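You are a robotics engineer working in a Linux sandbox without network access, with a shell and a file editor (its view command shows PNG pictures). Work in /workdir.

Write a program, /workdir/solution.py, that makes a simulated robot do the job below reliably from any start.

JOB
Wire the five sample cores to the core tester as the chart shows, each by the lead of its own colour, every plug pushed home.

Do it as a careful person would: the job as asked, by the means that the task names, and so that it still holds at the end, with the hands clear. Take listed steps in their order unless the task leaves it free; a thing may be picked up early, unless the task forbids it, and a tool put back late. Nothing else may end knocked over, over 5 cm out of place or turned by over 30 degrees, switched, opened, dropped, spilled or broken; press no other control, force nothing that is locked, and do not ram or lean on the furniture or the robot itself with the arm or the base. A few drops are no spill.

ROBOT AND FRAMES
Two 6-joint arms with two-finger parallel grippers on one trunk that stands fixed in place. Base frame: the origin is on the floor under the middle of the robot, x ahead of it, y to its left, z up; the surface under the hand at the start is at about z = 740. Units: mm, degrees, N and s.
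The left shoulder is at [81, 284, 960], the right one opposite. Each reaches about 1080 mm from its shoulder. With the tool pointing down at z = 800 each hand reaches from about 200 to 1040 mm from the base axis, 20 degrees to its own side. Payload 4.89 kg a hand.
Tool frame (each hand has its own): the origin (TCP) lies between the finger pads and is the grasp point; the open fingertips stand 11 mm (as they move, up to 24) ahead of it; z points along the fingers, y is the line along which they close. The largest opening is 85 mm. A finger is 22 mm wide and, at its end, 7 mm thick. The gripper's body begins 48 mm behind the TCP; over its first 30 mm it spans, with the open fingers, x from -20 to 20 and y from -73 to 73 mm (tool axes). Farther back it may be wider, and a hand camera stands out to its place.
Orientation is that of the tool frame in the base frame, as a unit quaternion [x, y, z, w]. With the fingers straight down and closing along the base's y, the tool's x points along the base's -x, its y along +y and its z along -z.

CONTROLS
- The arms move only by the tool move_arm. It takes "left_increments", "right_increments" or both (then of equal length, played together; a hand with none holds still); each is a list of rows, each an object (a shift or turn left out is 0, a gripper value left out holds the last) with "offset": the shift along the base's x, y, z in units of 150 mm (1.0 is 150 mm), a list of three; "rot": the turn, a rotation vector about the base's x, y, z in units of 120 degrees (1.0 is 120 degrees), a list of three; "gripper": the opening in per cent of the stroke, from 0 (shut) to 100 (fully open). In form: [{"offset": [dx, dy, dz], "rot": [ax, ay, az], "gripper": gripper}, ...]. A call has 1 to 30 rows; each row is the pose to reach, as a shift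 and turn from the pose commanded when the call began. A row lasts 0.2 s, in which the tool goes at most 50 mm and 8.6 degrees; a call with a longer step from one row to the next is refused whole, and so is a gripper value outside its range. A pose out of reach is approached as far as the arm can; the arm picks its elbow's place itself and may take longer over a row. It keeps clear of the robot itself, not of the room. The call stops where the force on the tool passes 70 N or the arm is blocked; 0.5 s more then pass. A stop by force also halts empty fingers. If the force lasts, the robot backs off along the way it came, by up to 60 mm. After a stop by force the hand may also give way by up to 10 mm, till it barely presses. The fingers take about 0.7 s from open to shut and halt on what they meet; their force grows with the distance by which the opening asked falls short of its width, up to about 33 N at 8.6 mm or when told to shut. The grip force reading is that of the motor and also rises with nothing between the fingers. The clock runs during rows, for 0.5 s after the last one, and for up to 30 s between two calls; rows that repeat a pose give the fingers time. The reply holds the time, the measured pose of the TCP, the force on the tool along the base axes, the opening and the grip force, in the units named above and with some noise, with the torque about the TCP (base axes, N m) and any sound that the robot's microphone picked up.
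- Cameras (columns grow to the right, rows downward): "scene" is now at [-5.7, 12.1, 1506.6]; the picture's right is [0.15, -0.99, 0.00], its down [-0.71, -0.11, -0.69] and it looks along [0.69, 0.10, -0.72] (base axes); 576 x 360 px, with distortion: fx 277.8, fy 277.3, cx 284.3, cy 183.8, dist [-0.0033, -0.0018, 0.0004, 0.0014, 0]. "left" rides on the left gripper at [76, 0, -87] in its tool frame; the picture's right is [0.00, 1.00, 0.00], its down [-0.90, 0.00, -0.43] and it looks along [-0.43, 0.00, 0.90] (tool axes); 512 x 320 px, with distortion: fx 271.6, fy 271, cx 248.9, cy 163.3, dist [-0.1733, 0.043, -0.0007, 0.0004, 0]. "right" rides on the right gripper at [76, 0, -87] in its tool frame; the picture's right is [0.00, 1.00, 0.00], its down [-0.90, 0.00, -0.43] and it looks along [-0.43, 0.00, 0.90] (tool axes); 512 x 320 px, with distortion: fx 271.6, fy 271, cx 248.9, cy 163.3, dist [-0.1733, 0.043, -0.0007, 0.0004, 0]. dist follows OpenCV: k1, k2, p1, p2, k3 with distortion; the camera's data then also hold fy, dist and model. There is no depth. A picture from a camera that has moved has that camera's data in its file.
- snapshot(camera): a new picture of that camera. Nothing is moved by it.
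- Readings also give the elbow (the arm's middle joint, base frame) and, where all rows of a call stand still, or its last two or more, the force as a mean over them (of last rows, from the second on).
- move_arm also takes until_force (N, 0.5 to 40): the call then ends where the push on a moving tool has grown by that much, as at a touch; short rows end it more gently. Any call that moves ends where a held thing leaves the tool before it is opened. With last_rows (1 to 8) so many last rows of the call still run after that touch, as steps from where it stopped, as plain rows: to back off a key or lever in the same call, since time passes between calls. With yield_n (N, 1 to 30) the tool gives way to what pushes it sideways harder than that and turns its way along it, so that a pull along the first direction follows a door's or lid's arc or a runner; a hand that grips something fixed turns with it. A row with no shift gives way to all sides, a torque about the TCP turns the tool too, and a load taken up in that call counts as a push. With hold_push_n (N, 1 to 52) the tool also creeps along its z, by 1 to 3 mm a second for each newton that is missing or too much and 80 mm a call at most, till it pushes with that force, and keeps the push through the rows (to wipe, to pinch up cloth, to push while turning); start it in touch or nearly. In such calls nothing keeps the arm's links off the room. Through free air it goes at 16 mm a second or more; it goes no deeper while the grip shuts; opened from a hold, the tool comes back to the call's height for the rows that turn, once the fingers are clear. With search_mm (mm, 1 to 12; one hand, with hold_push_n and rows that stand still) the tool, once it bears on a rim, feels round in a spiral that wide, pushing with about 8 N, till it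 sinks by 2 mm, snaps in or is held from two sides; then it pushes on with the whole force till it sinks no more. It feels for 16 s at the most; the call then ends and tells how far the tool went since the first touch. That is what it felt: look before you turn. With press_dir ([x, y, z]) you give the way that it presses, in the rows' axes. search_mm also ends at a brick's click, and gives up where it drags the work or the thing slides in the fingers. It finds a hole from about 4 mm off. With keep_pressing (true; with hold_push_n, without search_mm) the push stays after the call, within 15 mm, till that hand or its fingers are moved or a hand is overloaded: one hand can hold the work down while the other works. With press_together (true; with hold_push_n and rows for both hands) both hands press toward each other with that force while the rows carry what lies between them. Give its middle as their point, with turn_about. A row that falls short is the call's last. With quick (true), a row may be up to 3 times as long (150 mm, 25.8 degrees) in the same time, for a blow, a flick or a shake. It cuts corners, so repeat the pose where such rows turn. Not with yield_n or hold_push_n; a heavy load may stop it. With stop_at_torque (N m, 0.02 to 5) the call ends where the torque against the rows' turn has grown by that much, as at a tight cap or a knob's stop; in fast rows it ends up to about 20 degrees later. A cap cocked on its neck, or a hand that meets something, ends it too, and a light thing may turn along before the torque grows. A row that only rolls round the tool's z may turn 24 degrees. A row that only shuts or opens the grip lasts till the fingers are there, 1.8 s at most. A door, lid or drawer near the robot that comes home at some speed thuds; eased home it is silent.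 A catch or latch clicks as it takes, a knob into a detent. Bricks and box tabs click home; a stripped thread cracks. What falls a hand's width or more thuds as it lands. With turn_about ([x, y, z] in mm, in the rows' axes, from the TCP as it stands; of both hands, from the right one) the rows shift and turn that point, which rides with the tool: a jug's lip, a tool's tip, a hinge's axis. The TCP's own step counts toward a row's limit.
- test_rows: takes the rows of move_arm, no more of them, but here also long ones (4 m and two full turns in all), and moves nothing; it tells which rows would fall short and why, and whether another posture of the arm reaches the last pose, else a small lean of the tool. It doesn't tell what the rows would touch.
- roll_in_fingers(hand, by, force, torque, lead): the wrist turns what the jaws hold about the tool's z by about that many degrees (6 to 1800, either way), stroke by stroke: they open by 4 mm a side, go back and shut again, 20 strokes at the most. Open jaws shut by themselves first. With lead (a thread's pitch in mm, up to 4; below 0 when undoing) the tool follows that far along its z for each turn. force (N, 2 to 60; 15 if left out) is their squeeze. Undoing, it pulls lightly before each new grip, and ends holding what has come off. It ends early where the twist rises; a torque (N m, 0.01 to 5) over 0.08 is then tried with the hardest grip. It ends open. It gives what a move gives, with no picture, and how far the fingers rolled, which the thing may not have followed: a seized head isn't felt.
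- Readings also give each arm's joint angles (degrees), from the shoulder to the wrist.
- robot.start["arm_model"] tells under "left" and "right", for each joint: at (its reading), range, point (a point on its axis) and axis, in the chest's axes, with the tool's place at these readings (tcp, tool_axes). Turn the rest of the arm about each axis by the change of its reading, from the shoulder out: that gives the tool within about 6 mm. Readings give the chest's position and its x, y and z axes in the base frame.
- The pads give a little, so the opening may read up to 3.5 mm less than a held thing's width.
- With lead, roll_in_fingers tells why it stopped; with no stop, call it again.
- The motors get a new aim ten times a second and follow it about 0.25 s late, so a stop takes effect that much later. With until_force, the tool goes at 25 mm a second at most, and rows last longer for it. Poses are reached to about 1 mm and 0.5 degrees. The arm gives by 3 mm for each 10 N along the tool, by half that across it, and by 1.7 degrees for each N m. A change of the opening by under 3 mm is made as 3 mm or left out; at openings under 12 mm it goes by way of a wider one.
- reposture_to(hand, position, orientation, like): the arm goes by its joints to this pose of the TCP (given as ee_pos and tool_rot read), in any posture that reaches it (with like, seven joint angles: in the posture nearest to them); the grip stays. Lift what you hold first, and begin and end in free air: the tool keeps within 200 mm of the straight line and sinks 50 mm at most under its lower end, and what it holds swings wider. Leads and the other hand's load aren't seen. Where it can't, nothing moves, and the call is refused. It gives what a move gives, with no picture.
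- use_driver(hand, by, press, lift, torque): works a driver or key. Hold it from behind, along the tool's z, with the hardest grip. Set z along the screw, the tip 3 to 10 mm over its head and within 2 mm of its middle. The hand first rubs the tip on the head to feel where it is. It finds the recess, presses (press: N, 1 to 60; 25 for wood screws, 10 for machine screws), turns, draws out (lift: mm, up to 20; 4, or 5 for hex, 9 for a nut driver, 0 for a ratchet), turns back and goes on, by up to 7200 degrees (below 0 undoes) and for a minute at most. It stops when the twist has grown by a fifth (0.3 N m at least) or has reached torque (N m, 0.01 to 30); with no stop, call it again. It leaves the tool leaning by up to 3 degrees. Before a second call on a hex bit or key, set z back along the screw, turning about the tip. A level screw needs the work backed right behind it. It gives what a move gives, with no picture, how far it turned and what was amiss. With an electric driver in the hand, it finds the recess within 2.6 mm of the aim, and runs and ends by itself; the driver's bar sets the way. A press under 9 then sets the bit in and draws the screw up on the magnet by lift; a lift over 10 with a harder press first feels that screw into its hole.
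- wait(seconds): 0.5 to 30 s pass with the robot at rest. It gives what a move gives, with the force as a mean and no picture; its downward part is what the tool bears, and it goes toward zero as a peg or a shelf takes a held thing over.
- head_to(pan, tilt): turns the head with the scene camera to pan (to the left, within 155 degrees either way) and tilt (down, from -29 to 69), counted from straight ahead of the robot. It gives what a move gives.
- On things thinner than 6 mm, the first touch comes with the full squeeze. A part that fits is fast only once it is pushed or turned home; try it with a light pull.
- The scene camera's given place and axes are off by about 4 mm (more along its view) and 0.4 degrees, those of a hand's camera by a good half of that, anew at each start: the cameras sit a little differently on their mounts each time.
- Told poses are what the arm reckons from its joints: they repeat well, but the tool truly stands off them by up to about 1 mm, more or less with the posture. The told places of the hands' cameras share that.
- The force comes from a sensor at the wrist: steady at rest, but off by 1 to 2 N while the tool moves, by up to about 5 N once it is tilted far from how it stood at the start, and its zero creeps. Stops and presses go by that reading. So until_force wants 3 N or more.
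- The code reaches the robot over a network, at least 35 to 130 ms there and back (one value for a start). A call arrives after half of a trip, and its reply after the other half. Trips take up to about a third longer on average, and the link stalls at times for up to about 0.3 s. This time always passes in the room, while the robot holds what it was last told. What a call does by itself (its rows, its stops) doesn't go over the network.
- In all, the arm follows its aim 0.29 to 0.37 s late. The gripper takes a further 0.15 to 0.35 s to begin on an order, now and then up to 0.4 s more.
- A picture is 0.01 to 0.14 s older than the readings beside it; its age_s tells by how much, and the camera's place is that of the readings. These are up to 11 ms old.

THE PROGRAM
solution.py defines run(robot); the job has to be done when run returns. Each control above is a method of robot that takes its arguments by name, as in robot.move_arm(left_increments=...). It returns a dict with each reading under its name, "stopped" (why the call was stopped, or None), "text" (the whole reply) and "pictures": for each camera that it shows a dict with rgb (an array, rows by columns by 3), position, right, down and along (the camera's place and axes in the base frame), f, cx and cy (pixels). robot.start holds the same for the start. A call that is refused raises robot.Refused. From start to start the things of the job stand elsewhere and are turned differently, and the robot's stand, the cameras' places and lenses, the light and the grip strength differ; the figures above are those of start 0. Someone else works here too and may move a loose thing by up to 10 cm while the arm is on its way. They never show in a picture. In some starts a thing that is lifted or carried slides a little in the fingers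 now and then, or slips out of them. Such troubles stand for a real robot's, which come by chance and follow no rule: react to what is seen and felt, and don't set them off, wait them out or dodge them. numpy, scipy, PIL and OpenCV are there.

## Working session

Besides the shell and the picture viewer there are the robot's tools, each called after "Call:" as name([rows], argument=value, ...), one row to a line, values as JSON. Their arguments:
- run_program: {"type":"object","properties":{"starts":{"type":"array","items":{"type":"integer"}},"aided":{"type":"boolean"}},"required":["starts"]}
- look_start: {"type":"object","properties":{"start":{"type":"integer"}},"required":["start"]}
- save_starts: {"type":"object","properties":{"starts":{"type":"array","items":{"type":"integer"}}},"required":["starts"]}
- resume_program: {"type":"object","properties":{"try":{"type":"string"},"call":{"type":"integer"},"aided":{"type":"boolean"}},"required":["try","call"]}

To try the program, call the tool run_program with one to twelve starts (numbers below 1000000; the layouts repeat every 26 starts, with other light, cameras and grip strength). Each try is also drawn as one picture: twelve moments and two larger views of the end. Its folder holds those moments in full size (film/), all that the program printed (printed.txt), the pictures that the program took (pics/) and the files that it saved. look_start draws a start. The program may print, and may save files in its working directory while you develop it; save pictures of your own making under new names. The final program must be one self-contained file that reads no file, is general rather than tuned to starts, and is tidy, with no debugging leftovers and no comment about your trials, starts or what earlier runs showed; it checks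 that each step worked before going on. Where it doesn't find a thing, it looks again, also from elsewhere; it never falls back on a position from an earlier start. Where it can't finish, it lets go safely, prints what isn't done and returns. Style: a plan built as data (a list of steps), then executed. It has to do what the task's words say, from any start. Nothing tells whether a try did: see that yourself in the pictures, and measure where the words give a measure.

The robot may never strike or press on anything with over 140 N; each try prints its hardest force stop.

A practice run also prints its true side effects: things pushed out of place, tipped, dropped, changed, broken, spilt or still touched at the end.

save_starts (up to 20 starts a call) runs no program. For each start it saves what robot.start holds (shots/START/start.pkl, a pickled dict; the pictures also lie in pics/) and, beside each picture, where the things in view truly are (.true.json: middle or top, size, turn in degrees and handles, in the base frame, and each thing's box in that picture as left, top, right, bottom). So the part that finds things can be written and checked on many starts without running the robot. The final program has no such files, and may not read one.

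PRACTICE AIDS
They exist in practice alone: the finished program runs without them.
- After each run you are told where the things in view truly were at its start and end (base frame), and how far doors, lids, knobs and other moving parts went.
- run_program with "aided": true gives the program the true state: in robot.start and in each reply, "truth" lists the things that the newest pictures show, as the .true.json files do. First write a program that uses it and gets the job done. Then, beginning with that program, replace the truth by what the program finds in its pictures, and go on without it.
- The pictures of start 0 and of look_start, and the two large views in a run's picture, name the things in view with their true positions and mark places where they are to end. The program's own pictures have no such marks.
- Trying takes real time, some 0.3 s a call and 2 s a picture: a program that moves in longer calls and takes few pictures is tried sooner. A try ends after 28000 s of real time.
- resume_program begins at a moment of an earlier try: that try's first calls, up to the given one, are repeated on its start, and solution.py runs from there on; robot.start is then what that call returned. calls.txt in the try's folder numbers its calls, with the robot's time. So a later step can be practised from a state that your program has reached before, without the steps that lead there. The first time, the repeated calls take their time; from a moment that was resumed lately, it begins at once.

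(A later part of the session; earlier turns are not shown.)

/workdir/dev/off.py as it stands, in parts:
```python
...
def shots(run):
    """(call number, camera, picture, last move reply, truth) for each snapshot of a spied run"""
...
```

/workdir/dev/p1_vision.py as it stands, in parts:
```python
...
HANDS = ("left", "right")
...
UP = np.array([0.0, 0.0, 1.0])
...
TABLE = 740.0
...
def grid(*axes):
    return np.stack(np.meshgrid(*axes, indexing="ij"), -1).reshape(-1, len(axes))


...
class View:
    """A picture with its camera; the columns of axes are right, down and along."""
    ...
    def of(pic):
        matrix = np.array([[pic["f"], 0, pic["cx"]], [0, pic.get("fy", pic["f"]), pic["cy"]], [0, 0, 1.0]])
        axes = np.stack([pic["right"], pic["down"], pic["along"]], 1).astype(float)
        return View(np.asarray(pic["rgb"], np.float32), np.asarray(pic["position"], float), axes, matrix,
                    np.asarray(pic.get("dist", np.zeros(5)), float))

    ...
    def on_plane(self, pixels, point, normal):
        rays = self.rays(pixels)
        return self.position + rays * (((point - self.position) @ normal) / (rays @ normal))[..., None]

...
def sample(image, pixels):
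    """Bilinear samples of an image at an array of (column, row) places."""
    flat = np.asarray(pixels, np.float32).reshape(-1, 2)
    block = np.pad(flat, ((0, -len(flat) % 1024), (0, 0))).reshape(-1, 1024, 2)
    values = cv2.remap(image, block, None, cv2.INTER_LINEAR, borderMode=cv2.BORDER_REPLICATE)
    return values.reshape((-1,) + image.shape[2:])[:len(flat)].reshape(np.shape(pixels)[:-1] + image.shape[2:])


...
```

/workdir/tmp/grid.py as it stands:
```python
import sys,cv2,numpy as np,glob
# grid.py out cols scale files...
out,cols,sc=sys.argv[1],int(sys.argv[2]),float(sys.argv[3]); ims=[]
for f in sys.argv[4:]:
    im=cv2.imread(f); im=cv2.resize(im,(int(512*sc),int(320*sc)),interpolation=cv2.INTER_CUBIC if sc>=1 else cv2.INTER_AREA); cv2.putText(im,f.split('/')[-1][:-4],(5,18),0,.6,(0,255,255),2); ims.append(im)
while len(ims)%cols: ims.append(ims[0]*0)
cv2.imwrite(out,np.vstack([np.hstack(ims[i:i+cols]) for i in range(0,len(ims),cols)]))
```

View /workdir/tmp/a.png

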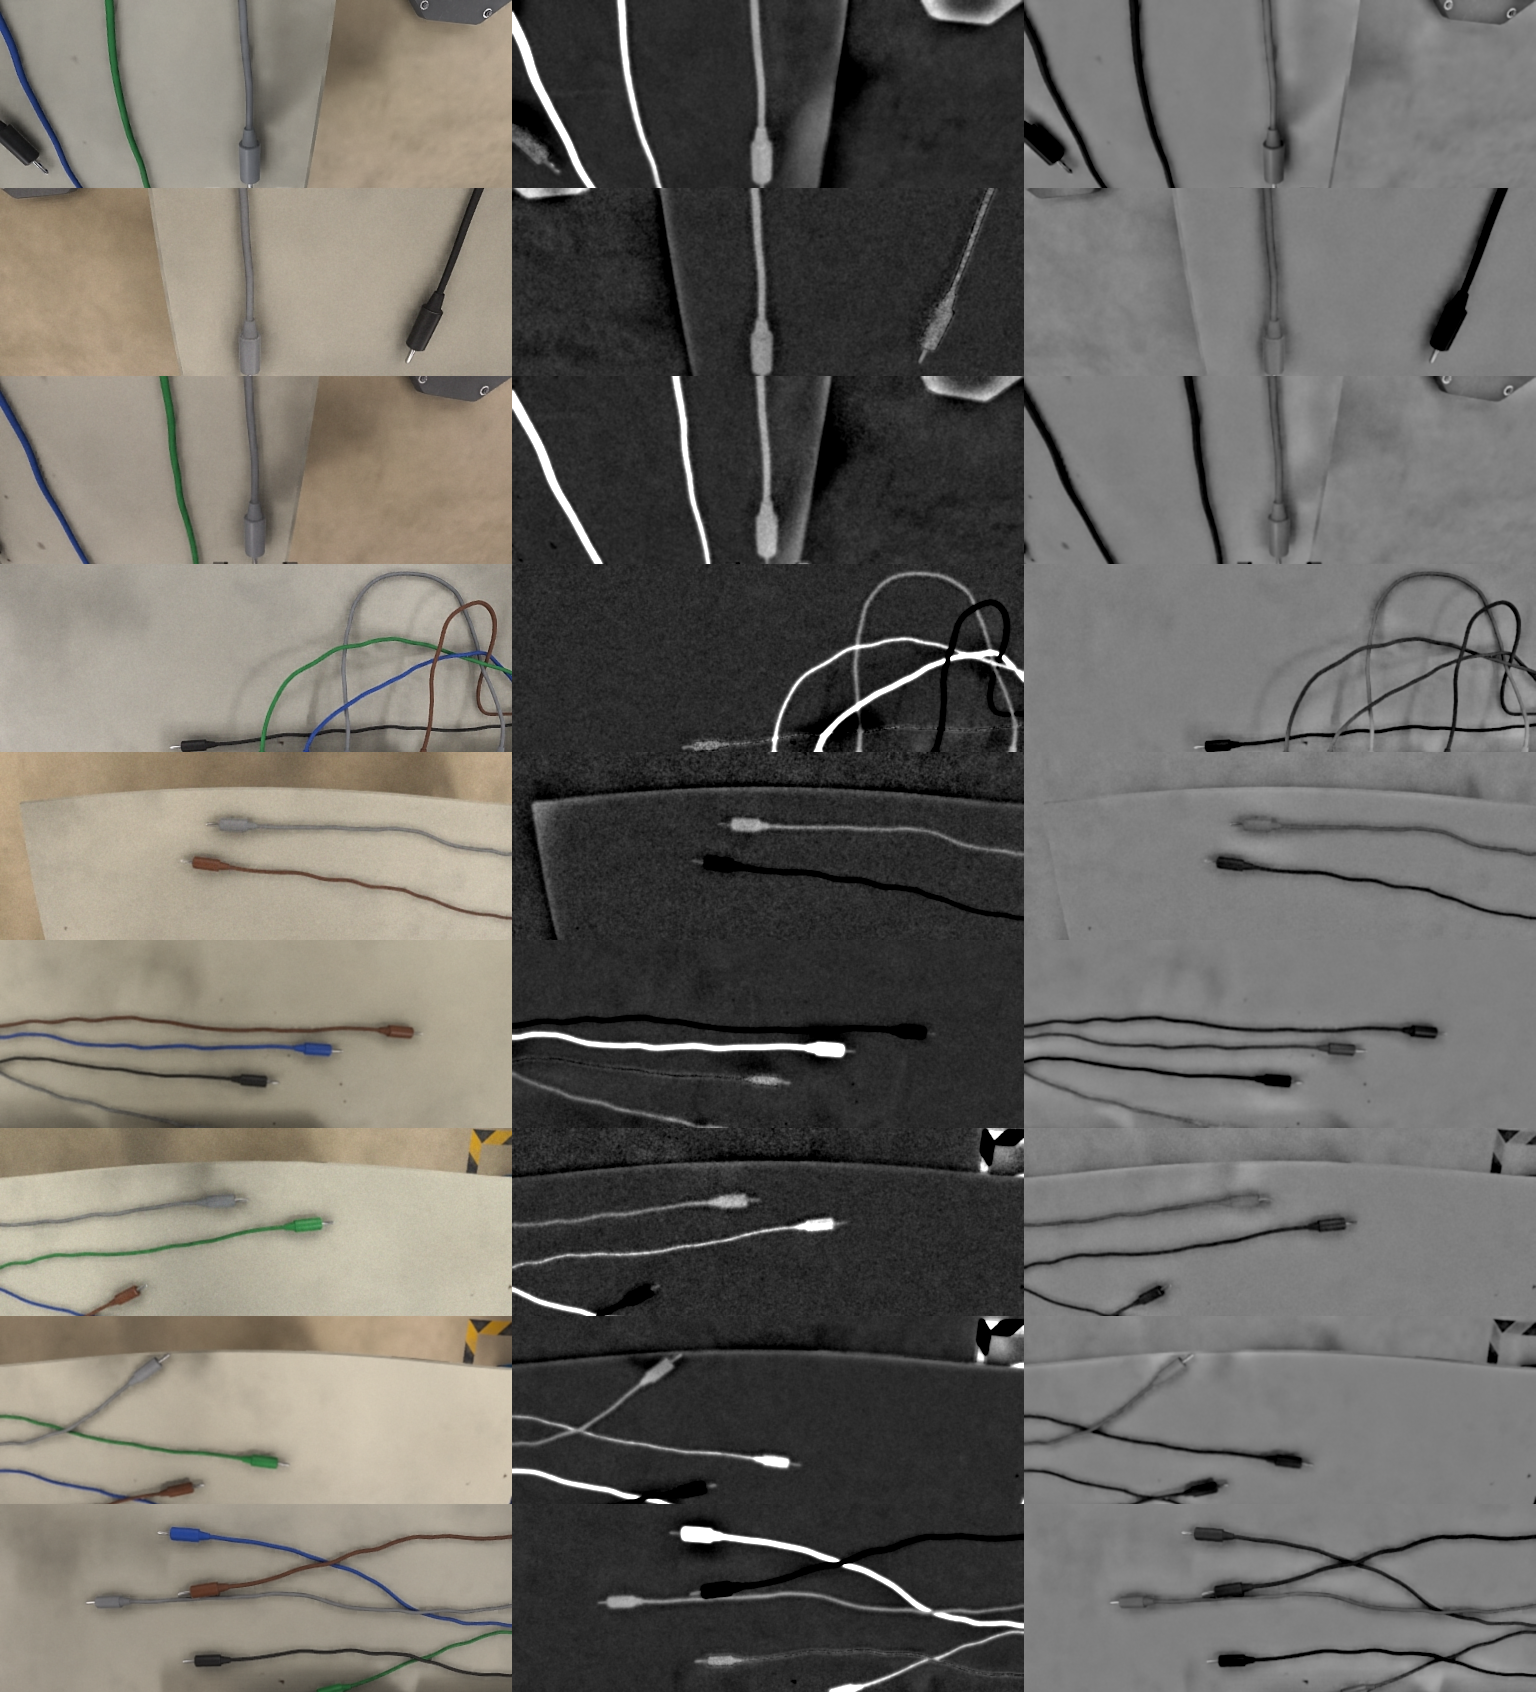

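```bash
cd /workdir && python - <<'E'
import sys; sys.path.insert(0,'dev')
from p1_vision import *; from off import *
for run in('runs/008_start21','runs/008_start0'):
 for h in HANDS:
  o=[]
  for s in shots(run):
    if s['cam']!=h: continue
    v=View.of(pic(s['path'])); px=grid(np.arange(5,510,8.),np.arange(5,180,8.)); Q=v.on_plane(px,TABLE*UP,UP); ok=(Q[:,0]>590)&(Q[:,0]<850)&(np.abs(Q[:,1]-60)<550)
    if ok.sum()<30: continue
    c=np.log(sample(cv2.blur(v.rgb,(5,5)),px[ok])+8); o.append((np.median(c[:,2]-c[:,0]),*np.percentile(c[:,2]-c[:,0],[15,85]),np.exp(np.median(c))))
  o=np.array(o); print(h,np.round(o[:,0],2)); print('  spread',np.round(o[:,2]-o[:,1],2).tolist()[:12],o[:,3].min(),o[:,3].max())
E
```

```text
left [-0.14 -0.14 -0.14 -0.14 -0.14 -0.14 -0.15 -0.14 -0.14 -0.13 -0.13 -0.14
 -0.15 -0.14 -0.14 -0.14 -0.14 -0.14 -0.15 -0.14 -0.14 -0.14 -0.14 -0.14
 -0.14 -0.14 -0.14 -0.15 -0.14 -0.14 -0.14 -0.14 -0.14 -0.15]
  spread [0.01, 0.01, 0.02, 0.02, 0.03, 0.03, 0.03, 0.02, 0.01, 0.02, 0.02, 0.03] 111.57999420166016 176.6800079345703
right [-0.1  -0.1  -0.1  -0.1  -0.1  -0.1  -0.1  -0.1  -0.1  -0.09 -0.09 -0.1
 -0.1  -0.1  -0.1  -0.1  -0.09 -0.09 -0.1  -0.1  -0.1  -0.09 -0.1  -0.09
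 -0.09 -0.1  -0.1  -0.1  -0.1  -0.1  -0.1  -0.1  -0.1  -0.1  -0.1  -0.1
 -0.09]
  spread [0.01, 0.01, 0.02, 0.02, 0.02, 0.02, 0.02, 0.01, 0.01, 0.01, 0.02, 0.04] 113.93999481201172 182.2400360107422
left [-0.09 -0.09 -0.09 -0.08 -0.09 -0.09 -0.09 -0.09 -0.09 -0.08]
  spread [0.01, 0.01, 0.02, 0.02, 0.03, 0.03, 0.04, 0.02, 0.01, 0.02] 136.719970703125 178.32003784179688
right [-0.16 -0.16 -0.15 -0.15 -0.16 -0.16 -0.15 -0.16 -0.16 -0.16]
  spread [0.02, 0.02, 0.02, 0.02, 0.02, 0.02, 0.02, 0.01, 0.01, 0.01] 145.75997924804688 177.8800506591797
```

```bash
cd /workdir && r=runs/008_start21/pics; python tmp/grid.py tmp/a.png 2 1.8 $r/{012_left,015_left,016_right,022_left}.png
```

```text
(no output)
```

View /workdir/tmp/a.png

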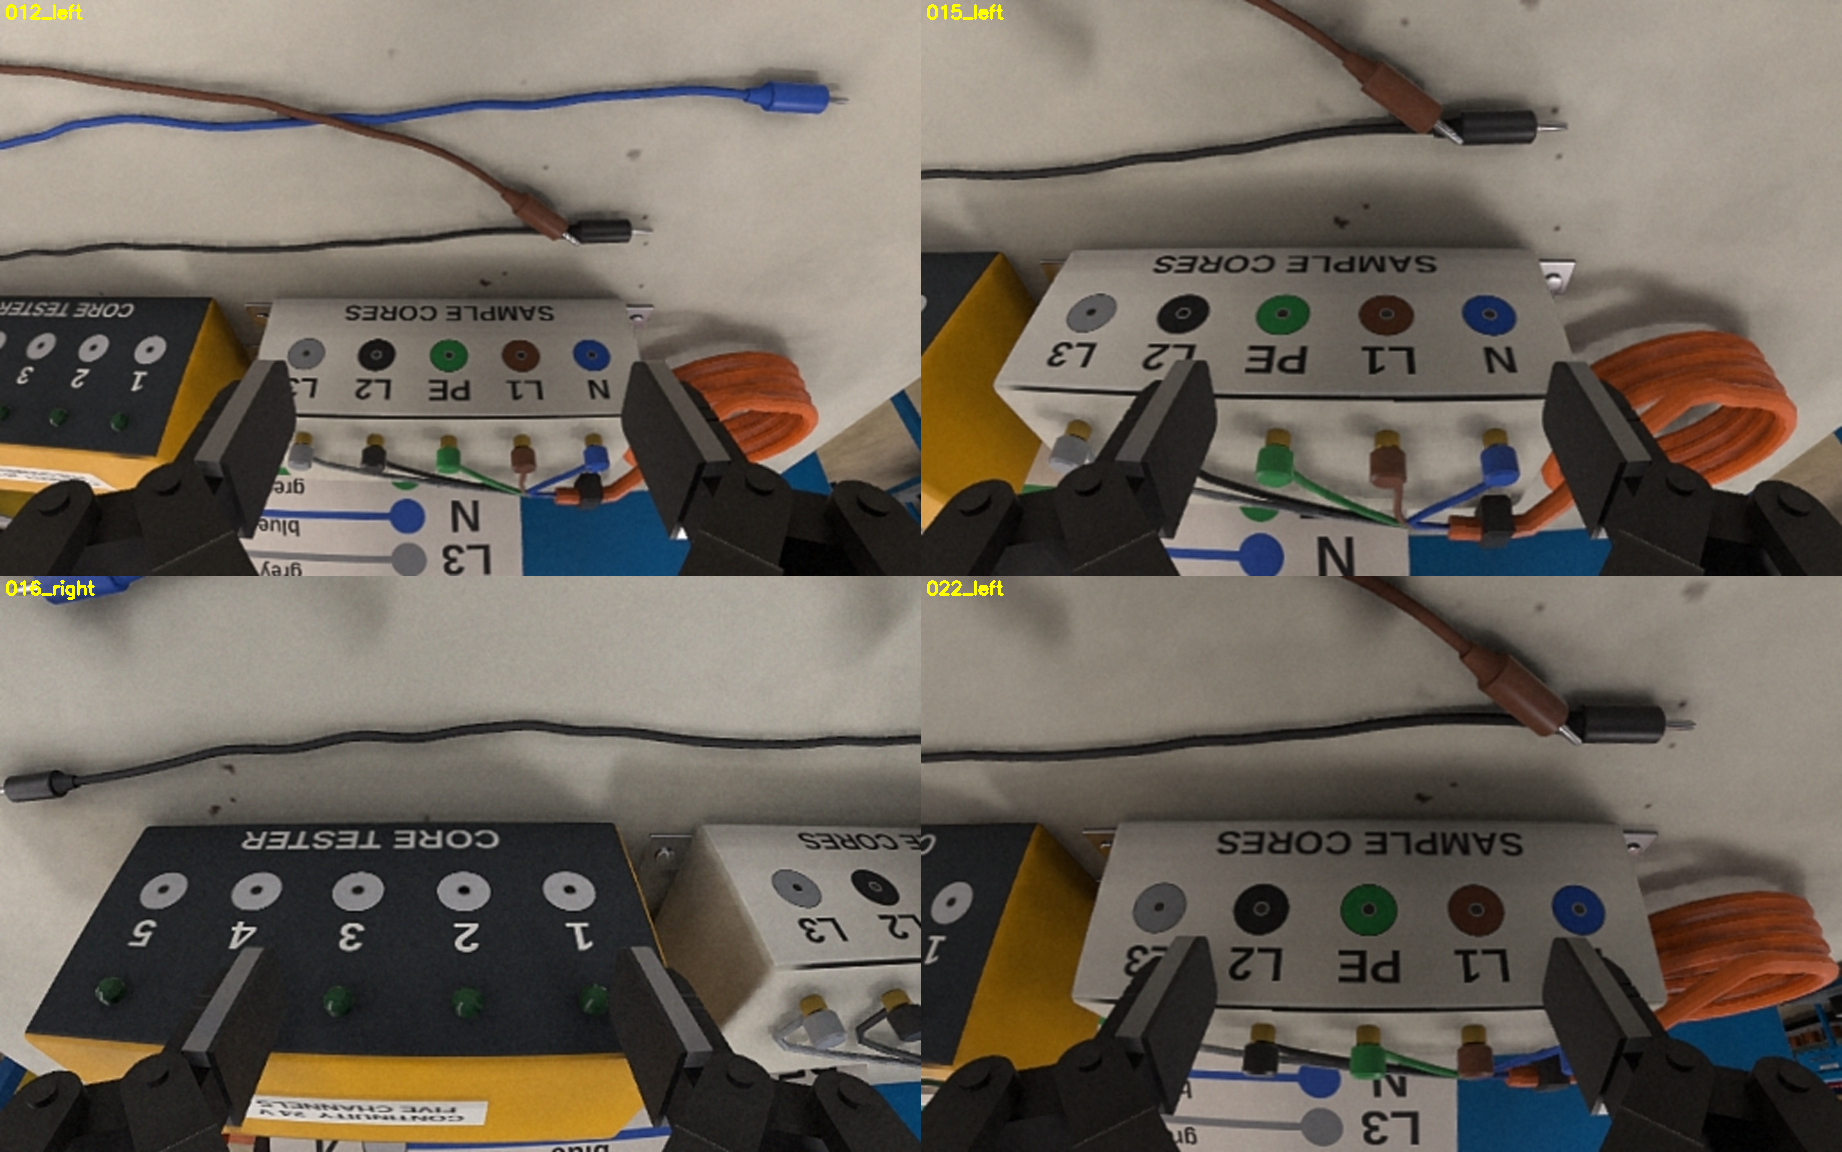

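```bash
cd /workdir; cat dev/p1_vision.py
```

```text
"""Wire the five sample cores to the core tester, each by the lead of its own colour."""
from collections import namedtuple
from dataclasses import dataclass, replace

import cv2
import numpy as np
from scipy.optimize import least_squares, linear_sum_assignment
from scipy.spatial.transform import Rotation

# The test chart: colour of the core and its lead -> tester channel (counted from the left).
CHART = {"brown": 1, "black": 2, "grey": 3, "blue": 4, "green": 5}
COLOURS = list(CHART)
HANDS = ("left", "right")
SIDE = {"left": 1, "right": -1}
UP = np.array([0.0, 0.0, 1.0])

# Sizes in mm. Places along a plug count from its middle toward the pin.
TABLE = 740.0
SOCKET_HEIGHT, SOCKET_PITCH, DISC_RADIUS = 45.0, 42.0, 11.0
BOX_HALF_WIDTH, BOX_DEPTH, BOX_HEIGHT = 112.0, 110.0, 112.0
PLUG_RADIUS, CABLE_RADIUS = 6.5, 2.0
PIN_TIP, BODY_FRONT, BODY_REAR, BOOT_END = 25.0, 10.0, -17.0, -27.0
LEAD_LENGTH = 516.0


# ---------------------------------------------------------------- geometry

def unit(v):
    return v / np.linalg.norm(v, axis=-1, keepdims=True)


def heading(yaw):
    a = np.radians(yaw)
    return np.stack([np.cos(a), np.sin(a), 0 * a], -1)


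def yaw_of(v):
    return float(np.degrees(np.arctan2(v[1], v[0])))


def wrap(angle):
    return (angle + 180) % 360 - 180


def ramp(x, low, high):
    return np.clip((x - low) / (high - low), 0, 1)


def grid(*axes):
    return np.stack(np.meshgrid(*axes, indexing="ij"), -1).reshape(-1, len(axes))


def span(half, step):
    n = round(half / step)
    return np.arange(-n, n + 1) * float(step)


def fingertip(width):
    """How far the fingertips stand ahead of the TCP at an opening."""
    return np.sqrt(57.15 ** 2 - (width / 2 - 5.7) ** 2) - 33.25


# ---------------------------------------------------------------- pictures

@dataclass
class View:
    """A picture with its camera; the columns of axes are right, down and along."""
    rgb: np.ndarray
    position: np.ndarray
    axes: np.ndarray
    matrix: np.ndarray
    dist: np.ndarray

    @staticmethod
    def of(pic):
        matrix = np.array([[pic["f"], 0, pic["cx"]], [0, pic.get("fy", pic["f"]), pic["cy"]], [0, 0, 1.0]])
        axes = np.stack([pic["right"], pic["down"], pic["along"]], 1).astype(float)
        return View(np.asarray(pic["rgb"], np.float32), np.asarray(pic["position"], float), axes, matrix,
                    np.asarray(pic.get("dist", np.zeros(5)), float))

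    def shifted(self, error):
        """The view with the camera moved (mm) and turned (degrees) in its own axes."""
        turn = Rotation.from_rotvec(np.radians(error[3:6])).as_matrix()
        return replace(self, position=self.position + self.axes @ error[:3], axes=self.axes @ turn)

    def project(self, points):
        local = (points - self.position) @ self.axes
        depth = np.maximum(local[..., 2], 1.0)
        x, y = np.clip(local[..., 0] / depth, -2, 2), np.clip(local[..., 1] / depth, -2, 2)
        k1, k2, p1, p2, k3 = self.dist
        r = x * x + y * y
        gain = 1 + r * (k1 + r * (k2 + r * k3))
        bent = np.stack([x * gain + 2 * p1 * x * y + p2 * (r + 2 * x * x),
                         y * gain + p1 * (r + 2 * y * y) + 2 * p2 * x * y], -1)
        return bent * self.matrix.diagonal()[:2] + self.matrix[:2, 2]

    def rays(self, pixels):
        flat = np.asarray(pixels, float).reshape(-1, 1, 2)
        xy = cv2.undistortPointsIter(flat, self.matrix, self.dist, None, None, (3, 20, 1e-8))[:, 0]
        return (np.c_[xy, np.ones(len(xy))] @ self.axes.T).reshape(np.shape(pixels)[:-1] + (3,))

    def on_plane(self, pixels, point, normal):
        rays = self.rays(pixels)
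        return self.position + rays * (((point - self.position) @ normal) / (rays @ normal))[..., None]

    def holds(self, pixels, margin=2):
        size = np.array(self.rgb.shape[1::-1])
        return ((pixels > margin) & (pixels < size - 1 - margin)).all(-1)


def sample(image, pixels):
    """Bilinear samples of an image at an array of (column, row) places."""
    flat = np.asarray(pixels, np.float32).reshape(-1, 2)
    block = np.pad(flat, ((0, -len(flat) % 1024), (0, 0))).reshape(-1, 1024, 2)
    values = cv2.remap(image, block, None, cv2.INTER_LINEAR, borderMode=cv2.BORDER_REPLICATE)
    return values.reshape((-1,) + image.shape[2:])[:len(flat)].reshape(np.shape(pixels)[:-1] + image.shape[2:])


def rising_edge(profiles, offsets):
    """Where each profile rises most steeply, and by how much."""
    rise = profiles[..., 4:] - profiles[..., :-4]
    peak = rise.max(-1)
    weight = np.maximum(rise - 0.6 * np.abs(peak[..., None]), 0) + 1e-6
    return (weight * offsets[2:-2]).sum(-1) / weight.sum(-1), peak


# ---------------------------------------------------------------- sockets and camera mounts

@dataclass
class Box:
    """A box by the middle of its row of sockets and the heading in which plugs go in."""
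    middle: np.ndarray
    yaw: float

    @property
    def inward(self):
        return heading(self.yaw)

    @property
    def leftward(self):
        return heading(self.yaw + 90)

    def socket(self, index):
        return self.middle + np.multiply.outer((2 - np.asarray(index)) * SOCKET_PITCH, self.leftward)

    def rings(self, radii, count):
        """Points round the sockets, by socket, direction and radius."""
        a = np.linspace(0, 2 * np.pi, count, endpoint=False)[:, None]
        outward = np.cos(a) * self.leftward + np.sin(a) * UP
        return self.socket(np.arange(5))[:, None, None] + outward[None, :, None] * radii[..., None]


def spot_box(view, polarity):
    """The best row of five discs that are lighter (+1) or darker (-1) than their panel, and its score of 5."""
    xs, ys = view.position[0] + np.arange(110, 400, 2.0), view.position[1] + span(340, 2)
    places = grid(xs, ys, [TABLE + SOCKET_HEIGHT]).reshape(len(xs), len(ys), 1, 3)
    a = np.radians(np.arange(15, 360, 30))
    ring = np.stack([0 * a, np.cos(a), np.sin(a)], -1)
    red = np.log(view.rgb[..., 0] + 12)
    outer = view.project(places + 14.5 * ring)
    contrast = polarity * (sample(red, view.project(places + 7 * ring)) - sample(red, outer))
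    weakest = np.sort(contrast, -1)[..., :4].mean(-1)
    discs = (ramp(weakest, 0, 0.5 if polarity > 0 else 0.25) * view.holds(outer).all(-1)).astype(np.float32)
    best = (None, 0.0)
    for yaw in span(24, 2):
        dx, dy, _ = heading(yaw + 90) * SOCKET_PITCH / 2
        row = sum(cv2.warpAffine(discs, np.array([[1, 0, k * dy], [0, 1, k * dx]]), discs.shape[::-1])
                  for k in range(-2, 3))
        row = cv2.GaussianBlur(row, (0, 0), 1)
        at = np.unravel_index(row.argmax(), row.shape)
        if row[at] > best[1]:
            best = (Box(places[at][0], yaw), float(row[at]))
    return best


def disc_rims(view, box, polarity, reach):
    """Pixels on the rims of the socket discs, and the socket that each belongs to."""
    radii = DISC_RADIUS + span(reach, 0.25)
    pixels = view.project(box.rings(radii, 24))
    red = sample(view.rgb[..., 0].copy(), pixels)
    radius, _ = rising_edge(-polarity * red, radii)
    clear = (polarity * np.log((red[..., 0] + 12) / (red[..., -1] + 12)) > 0.08) & view.holds(pixels).all(-1)
    return view.project(box.rings(radius[..., None], 24))[:, :, 0][clear], np.nonzero(clear)[0]


def pad_edges(camera, width):
    """Points on the finger pads' edges (tool frame), their pixels, and picture normals toward the lighter side."""
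    inner, tip = width / 2, fingertip(width) - 0.9
    lines = [((11, inner + 2, tip), (11, inner + 6, tip), 6, (0, 0, 1)),
             ((-11, inner + 0.4, tip - 8), (-11, inner + 0.4, tip - 33), 8, (0, -1, 0)),
             ((11, inner + 7.1, tip - 16), (11, inner + 7.1, tip - 34), 7, (0, -1, 0)),
             ((11, inner + 1.9, tip - 4), (11, inner + 1.9, tip - 34), 9, (0, 1, 0))]
    rows = np.array([np.array([point, unit(np.subtract(end, start)), lighter]) * [1, side, 1]
                     for side in (-1, 1) for start, end, count, lighter in lines
                     for point in np.linspace(start, end, count)])
    points = rows[:, 0]
    pixels = camera.project(points)
    along = unit(camera.project(points + 0.1 * rows[:, 1]) - pixels)
    lighter = camera.project(points + 0.1 * rows[:, 2]) - pixels
    return points, pixels, unit(lighter - along * (lighter * along).sum(1, keepdims=True))


def measure_pads(pad_views, error, reach):
    """The pad edges as they appear in (view in the tool frame, opening) pairs."""
    models = [(view, view.rgb.mean(2), *pad_edges(view.shifted(error), width)) for view, width in pad_views]
    shifts = grid(span(reach, 1), span(reach, 1))[:, None]
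    match = sum(np.clip(np.log((sample(grey, pixels + shifts + 1.2 * normals) + 12)
                               / (sample(grey, pixels + shifts - 1.2 * normals) + 12)), -0.2, 0.4).sum(1)
                for _, grey, _, pixels, normals in models)
    offsets, found = span(3, 0.25), []
    for view, grey, points, pixels, normals in models:
        pixels = pixels + shifts[match.argmax()]
        at, rise = rising_edge(sample(grey, pixels[:, None] + offsets[:, None] * normals[:, None]), offsets)
        found.append((view, points[rise > 4], (pixels + at[:, None] * normals)[rise > 4], normals[rise > 4]))
    return found


def calibrate(pad_views, box_views, box, polarity):
    """Fit a hand camera's mounting error and a box's place to the pad edges and the disc rims together.

    Returns the error, the box and the share of the rim points that agree.
    """
    def misfit(state):
        error, model = state[:6], Box(state[6:9], state[9])
        parts = [error[:3] / 2.5, error[3:] / 0.3, (state[10:] - DISC_RADIUS) / 0.3,
                 [(state[8] - TABLE - SOCKET_HEIGHT) / 3]]
        parts += [((view.shifted(error).project(points) - pixels) * normals).sum(1)
                  for view, points, pixels, normals in pads]
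        for view, pixels, index in rims:
            hits = view.shifted(error).on_plane(pixels, model.middle, model.inward)
            parts.append(np.linalg.norm(hits - model.socket(index), axis=1) - state[10:][index])
        return np.concatenate(parts)

    state = np.r_[np.zeros(6), box.middle, box.yaw, [DISC_RADIUS] * 5]
    for pad_reach, rim_reach, count in ((16, 0, 0), (1, 6, 1), (0, 5, None), (0, 2.5, None), (0, 2, None)):
        pads = measure_pads(pad_views, state[:6], pad_reach)
        rims = [(view, *disc_rims(view.shifted(state[:6]), Box(state[6:9], state[9]), polarity, rim_reach))
                for view in box_views[:count]]
        rims = [rim for rim in rims if len(rim[2])]
        state = least_squares(misfit, state, loss="soft_l1", f_scale=0.4, max_nfev=25).x
    points = sum(len(index) for _, _, index in rims)
    agreeing = (np.abs(misfit(state)[-points:]) < 0.6).sum() if points else 0
    return state[:6], Box(state[6:9], state[9]), agreeing / (120 * len(box_views))


# Logarithmic colour against a light ground: lightness, red over green, blue over green.
TINTS = {"brown": (-0.8, 0.35, -0.15), "black": (-1.2, 0.0, 0.08), "grey": (-0.38, -0.03, 0.07),
         "blue": (-0.65, -0.4, 0.7), "green": (-0.7, -0.78, -0.44)}


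def tint(rgb, ground):
    d = np.log(rgb + 8) - np.log(ground + 8)
    return d.mean(-1), d[..., 0] - d[..., 1], d[..., 2] - d[..., 1]


def core_sockets(view, box):
    """Which socket of the sample block has which colour."""
    rings = np.median(sample(view.rgb, view.project(box.rings(np.array([7.0, 14.5]), 24))), axis=1)
    seen = np.stack(tint(rings[:, 0], rings[:, 1]), -1)
    cost = ((np.array([TINTS[c] for c in COLOURS])[:, None] - seen) ** 2).sum(-1)
    return {COLOURS[c]: int(s) for c, s in zip(*linear_sum_assignment(cost))}


# ---------------------------------------------------------------- plugs on the bench

@dataclass
class Plug:
    colour: str
    middle: np.ndarray
    axis: np.ndarray
    score: float = 0.0


def bench_mask(view, boxes):
    """The pixels that look at the bench: above the fingers in the picture, and not at a box."""
    height, width = view.rgb.shape[:2]
    mask = np.ones((height, width), np.uint8)
    mask[int(0.585 * height):] = 0
    for box in boxes:
        steps = grid(np.linspace(0, BOX_DEPTH, 8), np.linspace(-1, 1, 16) * BOX_HALF_WIDTH, [0, 40, 80, BOX_HEIGHT])
        corners = box.middle - SOCKET_HEIGHT * UP + steps @ np.array([box.inward, box.leftward, UP])
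        pixels = view.project(corners).reshape(8, 16, 4, 2)
        ahead = (((corners - view.position) @ view.axes[:, 2]) > 20).reshape(8, 16, 4)
        for i, j in grid(range(7), range(15)):
            cell = pixels[i:i + 2, j:j + 2][ahead[i:i + 2, j:j + 2]]
            if len(cell) > 2:
                cv2.fillConvexPoly(mask, cv2.convexHull(np.round(cell).astype(np.int32)), 0)
    return mask > 0


def colour_maps(view, mask, scale):
    """For each lead colour, how much each pixel looks like it; scale is in pixels per mm."""
    rgb = cv2.GaussianBlur(view.rgb, (0, 0), max(0.6, 0.5 * scale))
    filled = np.where(mask[..., None], rgb, np.median(rgb[mask], axis=0))
    small = cv2.resize(filled, None, fx=0.5 / scale, fy=0.5 / scale, interpolation=cv2.INTER_AREA)
    ground = cv2.medianBlur(np.round(small).astype(np.uint8), 25).astype(np.float32)
    ground = cv2.resize(cv2.GaussianBlur(ground, (0, 0), 2), rgb.shape[1::-1])
    light, red, blue = tint(rgb, ground)
    maps = {"green": ramp(-(red + blue) / 2, 0.15, 0.4), "blue": ramp(blue - red / 2, 0.25, 0.6),
            "brown": ramp(red - blue / 2, 0.12, 0.3) * ramp(-light, 0.1, 0.3)}
    neutral = 1 - np.max(list(maps.values()), axis=0)
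    maps["black"] = ramp(-light, 0.55, 0.9) * neutral
    maps["grey"] = (ramp(blue - red, 0.015, 0.075) * ramp(-light, 0.0, 0.15) * ramp(-light, 0.95, 0.7)
                    * ramp(blue - red, 0.4, 0.25) * neutral)
    return {colour: (image * mask).astype(np.float32) for colour, image in maps.items()}


def plug_pattern():
    """Rows of (along, across, cap, weight); cap is the part that stretches along the axis in a slanting view."""
    def rim(place, radius, sign):
        return [(place, radius * np.sin(a), sign * radius * np.cos(a)) for a in np.radians([-50, -25, 0, 25, 50])]

    def sides(places, radius):
        return [(s, side * radius, 0) for s in places for side in (-1, 1)]

    body = np.linspace(BODY_REAR + 1.5, BODY_FRONT - 1.5, 10)
    front_in = [(s - 1.3, t * 0.8, c) for s, t, c in rim(BODY_FRONT, PLUG_RADIUS, 1)]
    front_out = [(s + 1.3, t, c) for s, t, c in rim(BODY_FRONT, PLUG_RADIUS, 1) if abs(t) > 1]
    groups = [(sides(body, 5.2) + sides(body, 2), 0.5), (sides(body, 8) + sides(body, 9.5), -0.5),
              (front_in, 0.2), (front_out + sides([15, 18], 4.5), -0.2),
              (sides([-21, -24], 1.8) + sides([-28, -32, -36], 0.6), 0.3),
              (sides([-23, -26, -30], 6) + sides([-34], 5), -0.3)]
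    return np.array([(*point, weight / len(points)) for points, weight in groups for point in points])


PLUG_PATTERN = plug_pattern()


def pattern_pixels(view, middles, axes, pattern):
    """Where pattern rows (along, across, cap) fall in the picture, for each pose of a plug."""
    sight = unit(middles - view.position)
    across = np.cross(axes, sight)
    sine = np.linalg.norm(across, axis=1, keepdims=True)
    slant = np.abs((axes * sight).sum(1, keepdims=True)) / sine
    along = pattern[:, 0] + slant * pattern[:, 2]
    return view.project(middles[:, None] + along[..., None] * axes[:, None]
                        + pattern[:, 1, None] * (across / sine)[:, None])


def fit_lying_plug(view, image, colour, place):
    """The pose of a plug lying near a place that best matches a colour map."""
    state = np.array([place[0], place[1], 0.0])
    for steps in (grid(span(10, 2.5), span(10, 2.5), np.arange(0, 360, 12)),
                  grid(span(3, 1), span(3, 1), span(9, 3)), grid(span(1.2, 0.3), span(1.2, 0.3), span(3, 1))):
        poses = state + steps
        middles = np.c_[poses[:, :2], np.full(len(poses), TABLE + PLUG_RADIUS)]
        scores = sample(image, pattern_pixels(view, middles, heading(poses[:, 2]), PLUG_PATTERN)) @ PLUG_PATTERN[:, 3]
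        state = poses[scores.argmax()]
    weights = np.maximum(scores - scores.max() + 0.02, 0)
    x, y, yaw = weights @ poses / weights.sum()
    return Plug(colour, np.array([x, y, TABLE + PLUG_RADIUS]), heading(yaw), float(scores.max()))


def find_plugs(view, boxes, colours):
    """The plugs of these colours that lie on the bench in a picture, best first, and the picture's colour maps."""
    level = (TABLE + PLUG_RADIUS) * UP
    mask = bench_mask(view, boxes)
    centre = view.on_plane(view.matrix[:2, 2] * [1, 0.7], level, UP)
    scale = view.matrix[0, 0] / np.linalg.norm(centre - view.position)
    maps, plugs = colour_maps(view, mask, scale), []
    for colour in colours:
        bulk = cv2.GaussianBlur(maps[colour], (0, 0), 4 * scale)
        for _ in range(6):
            _, peak, _, pixel = cv2.minMaxLoc(bulk)
            if peak < 0.4:
                break
            cv2.circle(bulk, pixel, int(18 * scale), 0, -1)
            plug = fit_lying_plug(view, maps[colour], colour, view.on_plane(pixel, level, UP))
            ends = view.project(plug.middle + np.outer([BODY_FRONT + 5, BOOT_END], plug.axis))
            if view.holds(ends).all() and sample(mask.astype(np.float32), ends).all():
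                plugs.append(plug)
    return distinct(plugs), maps


def distinct(plugs):
    """The plugs, best first, without those that lie where a better one does."""
    kept = []
    for plug in sorted(plugs, key=lambda p: -p.score):
        if all(np.linalg.norm(plug.middle - other.middle) > (25 if other.colour == plug.colour else 11)
               for other in kept):
            kept.append(plug)
    return kept
```

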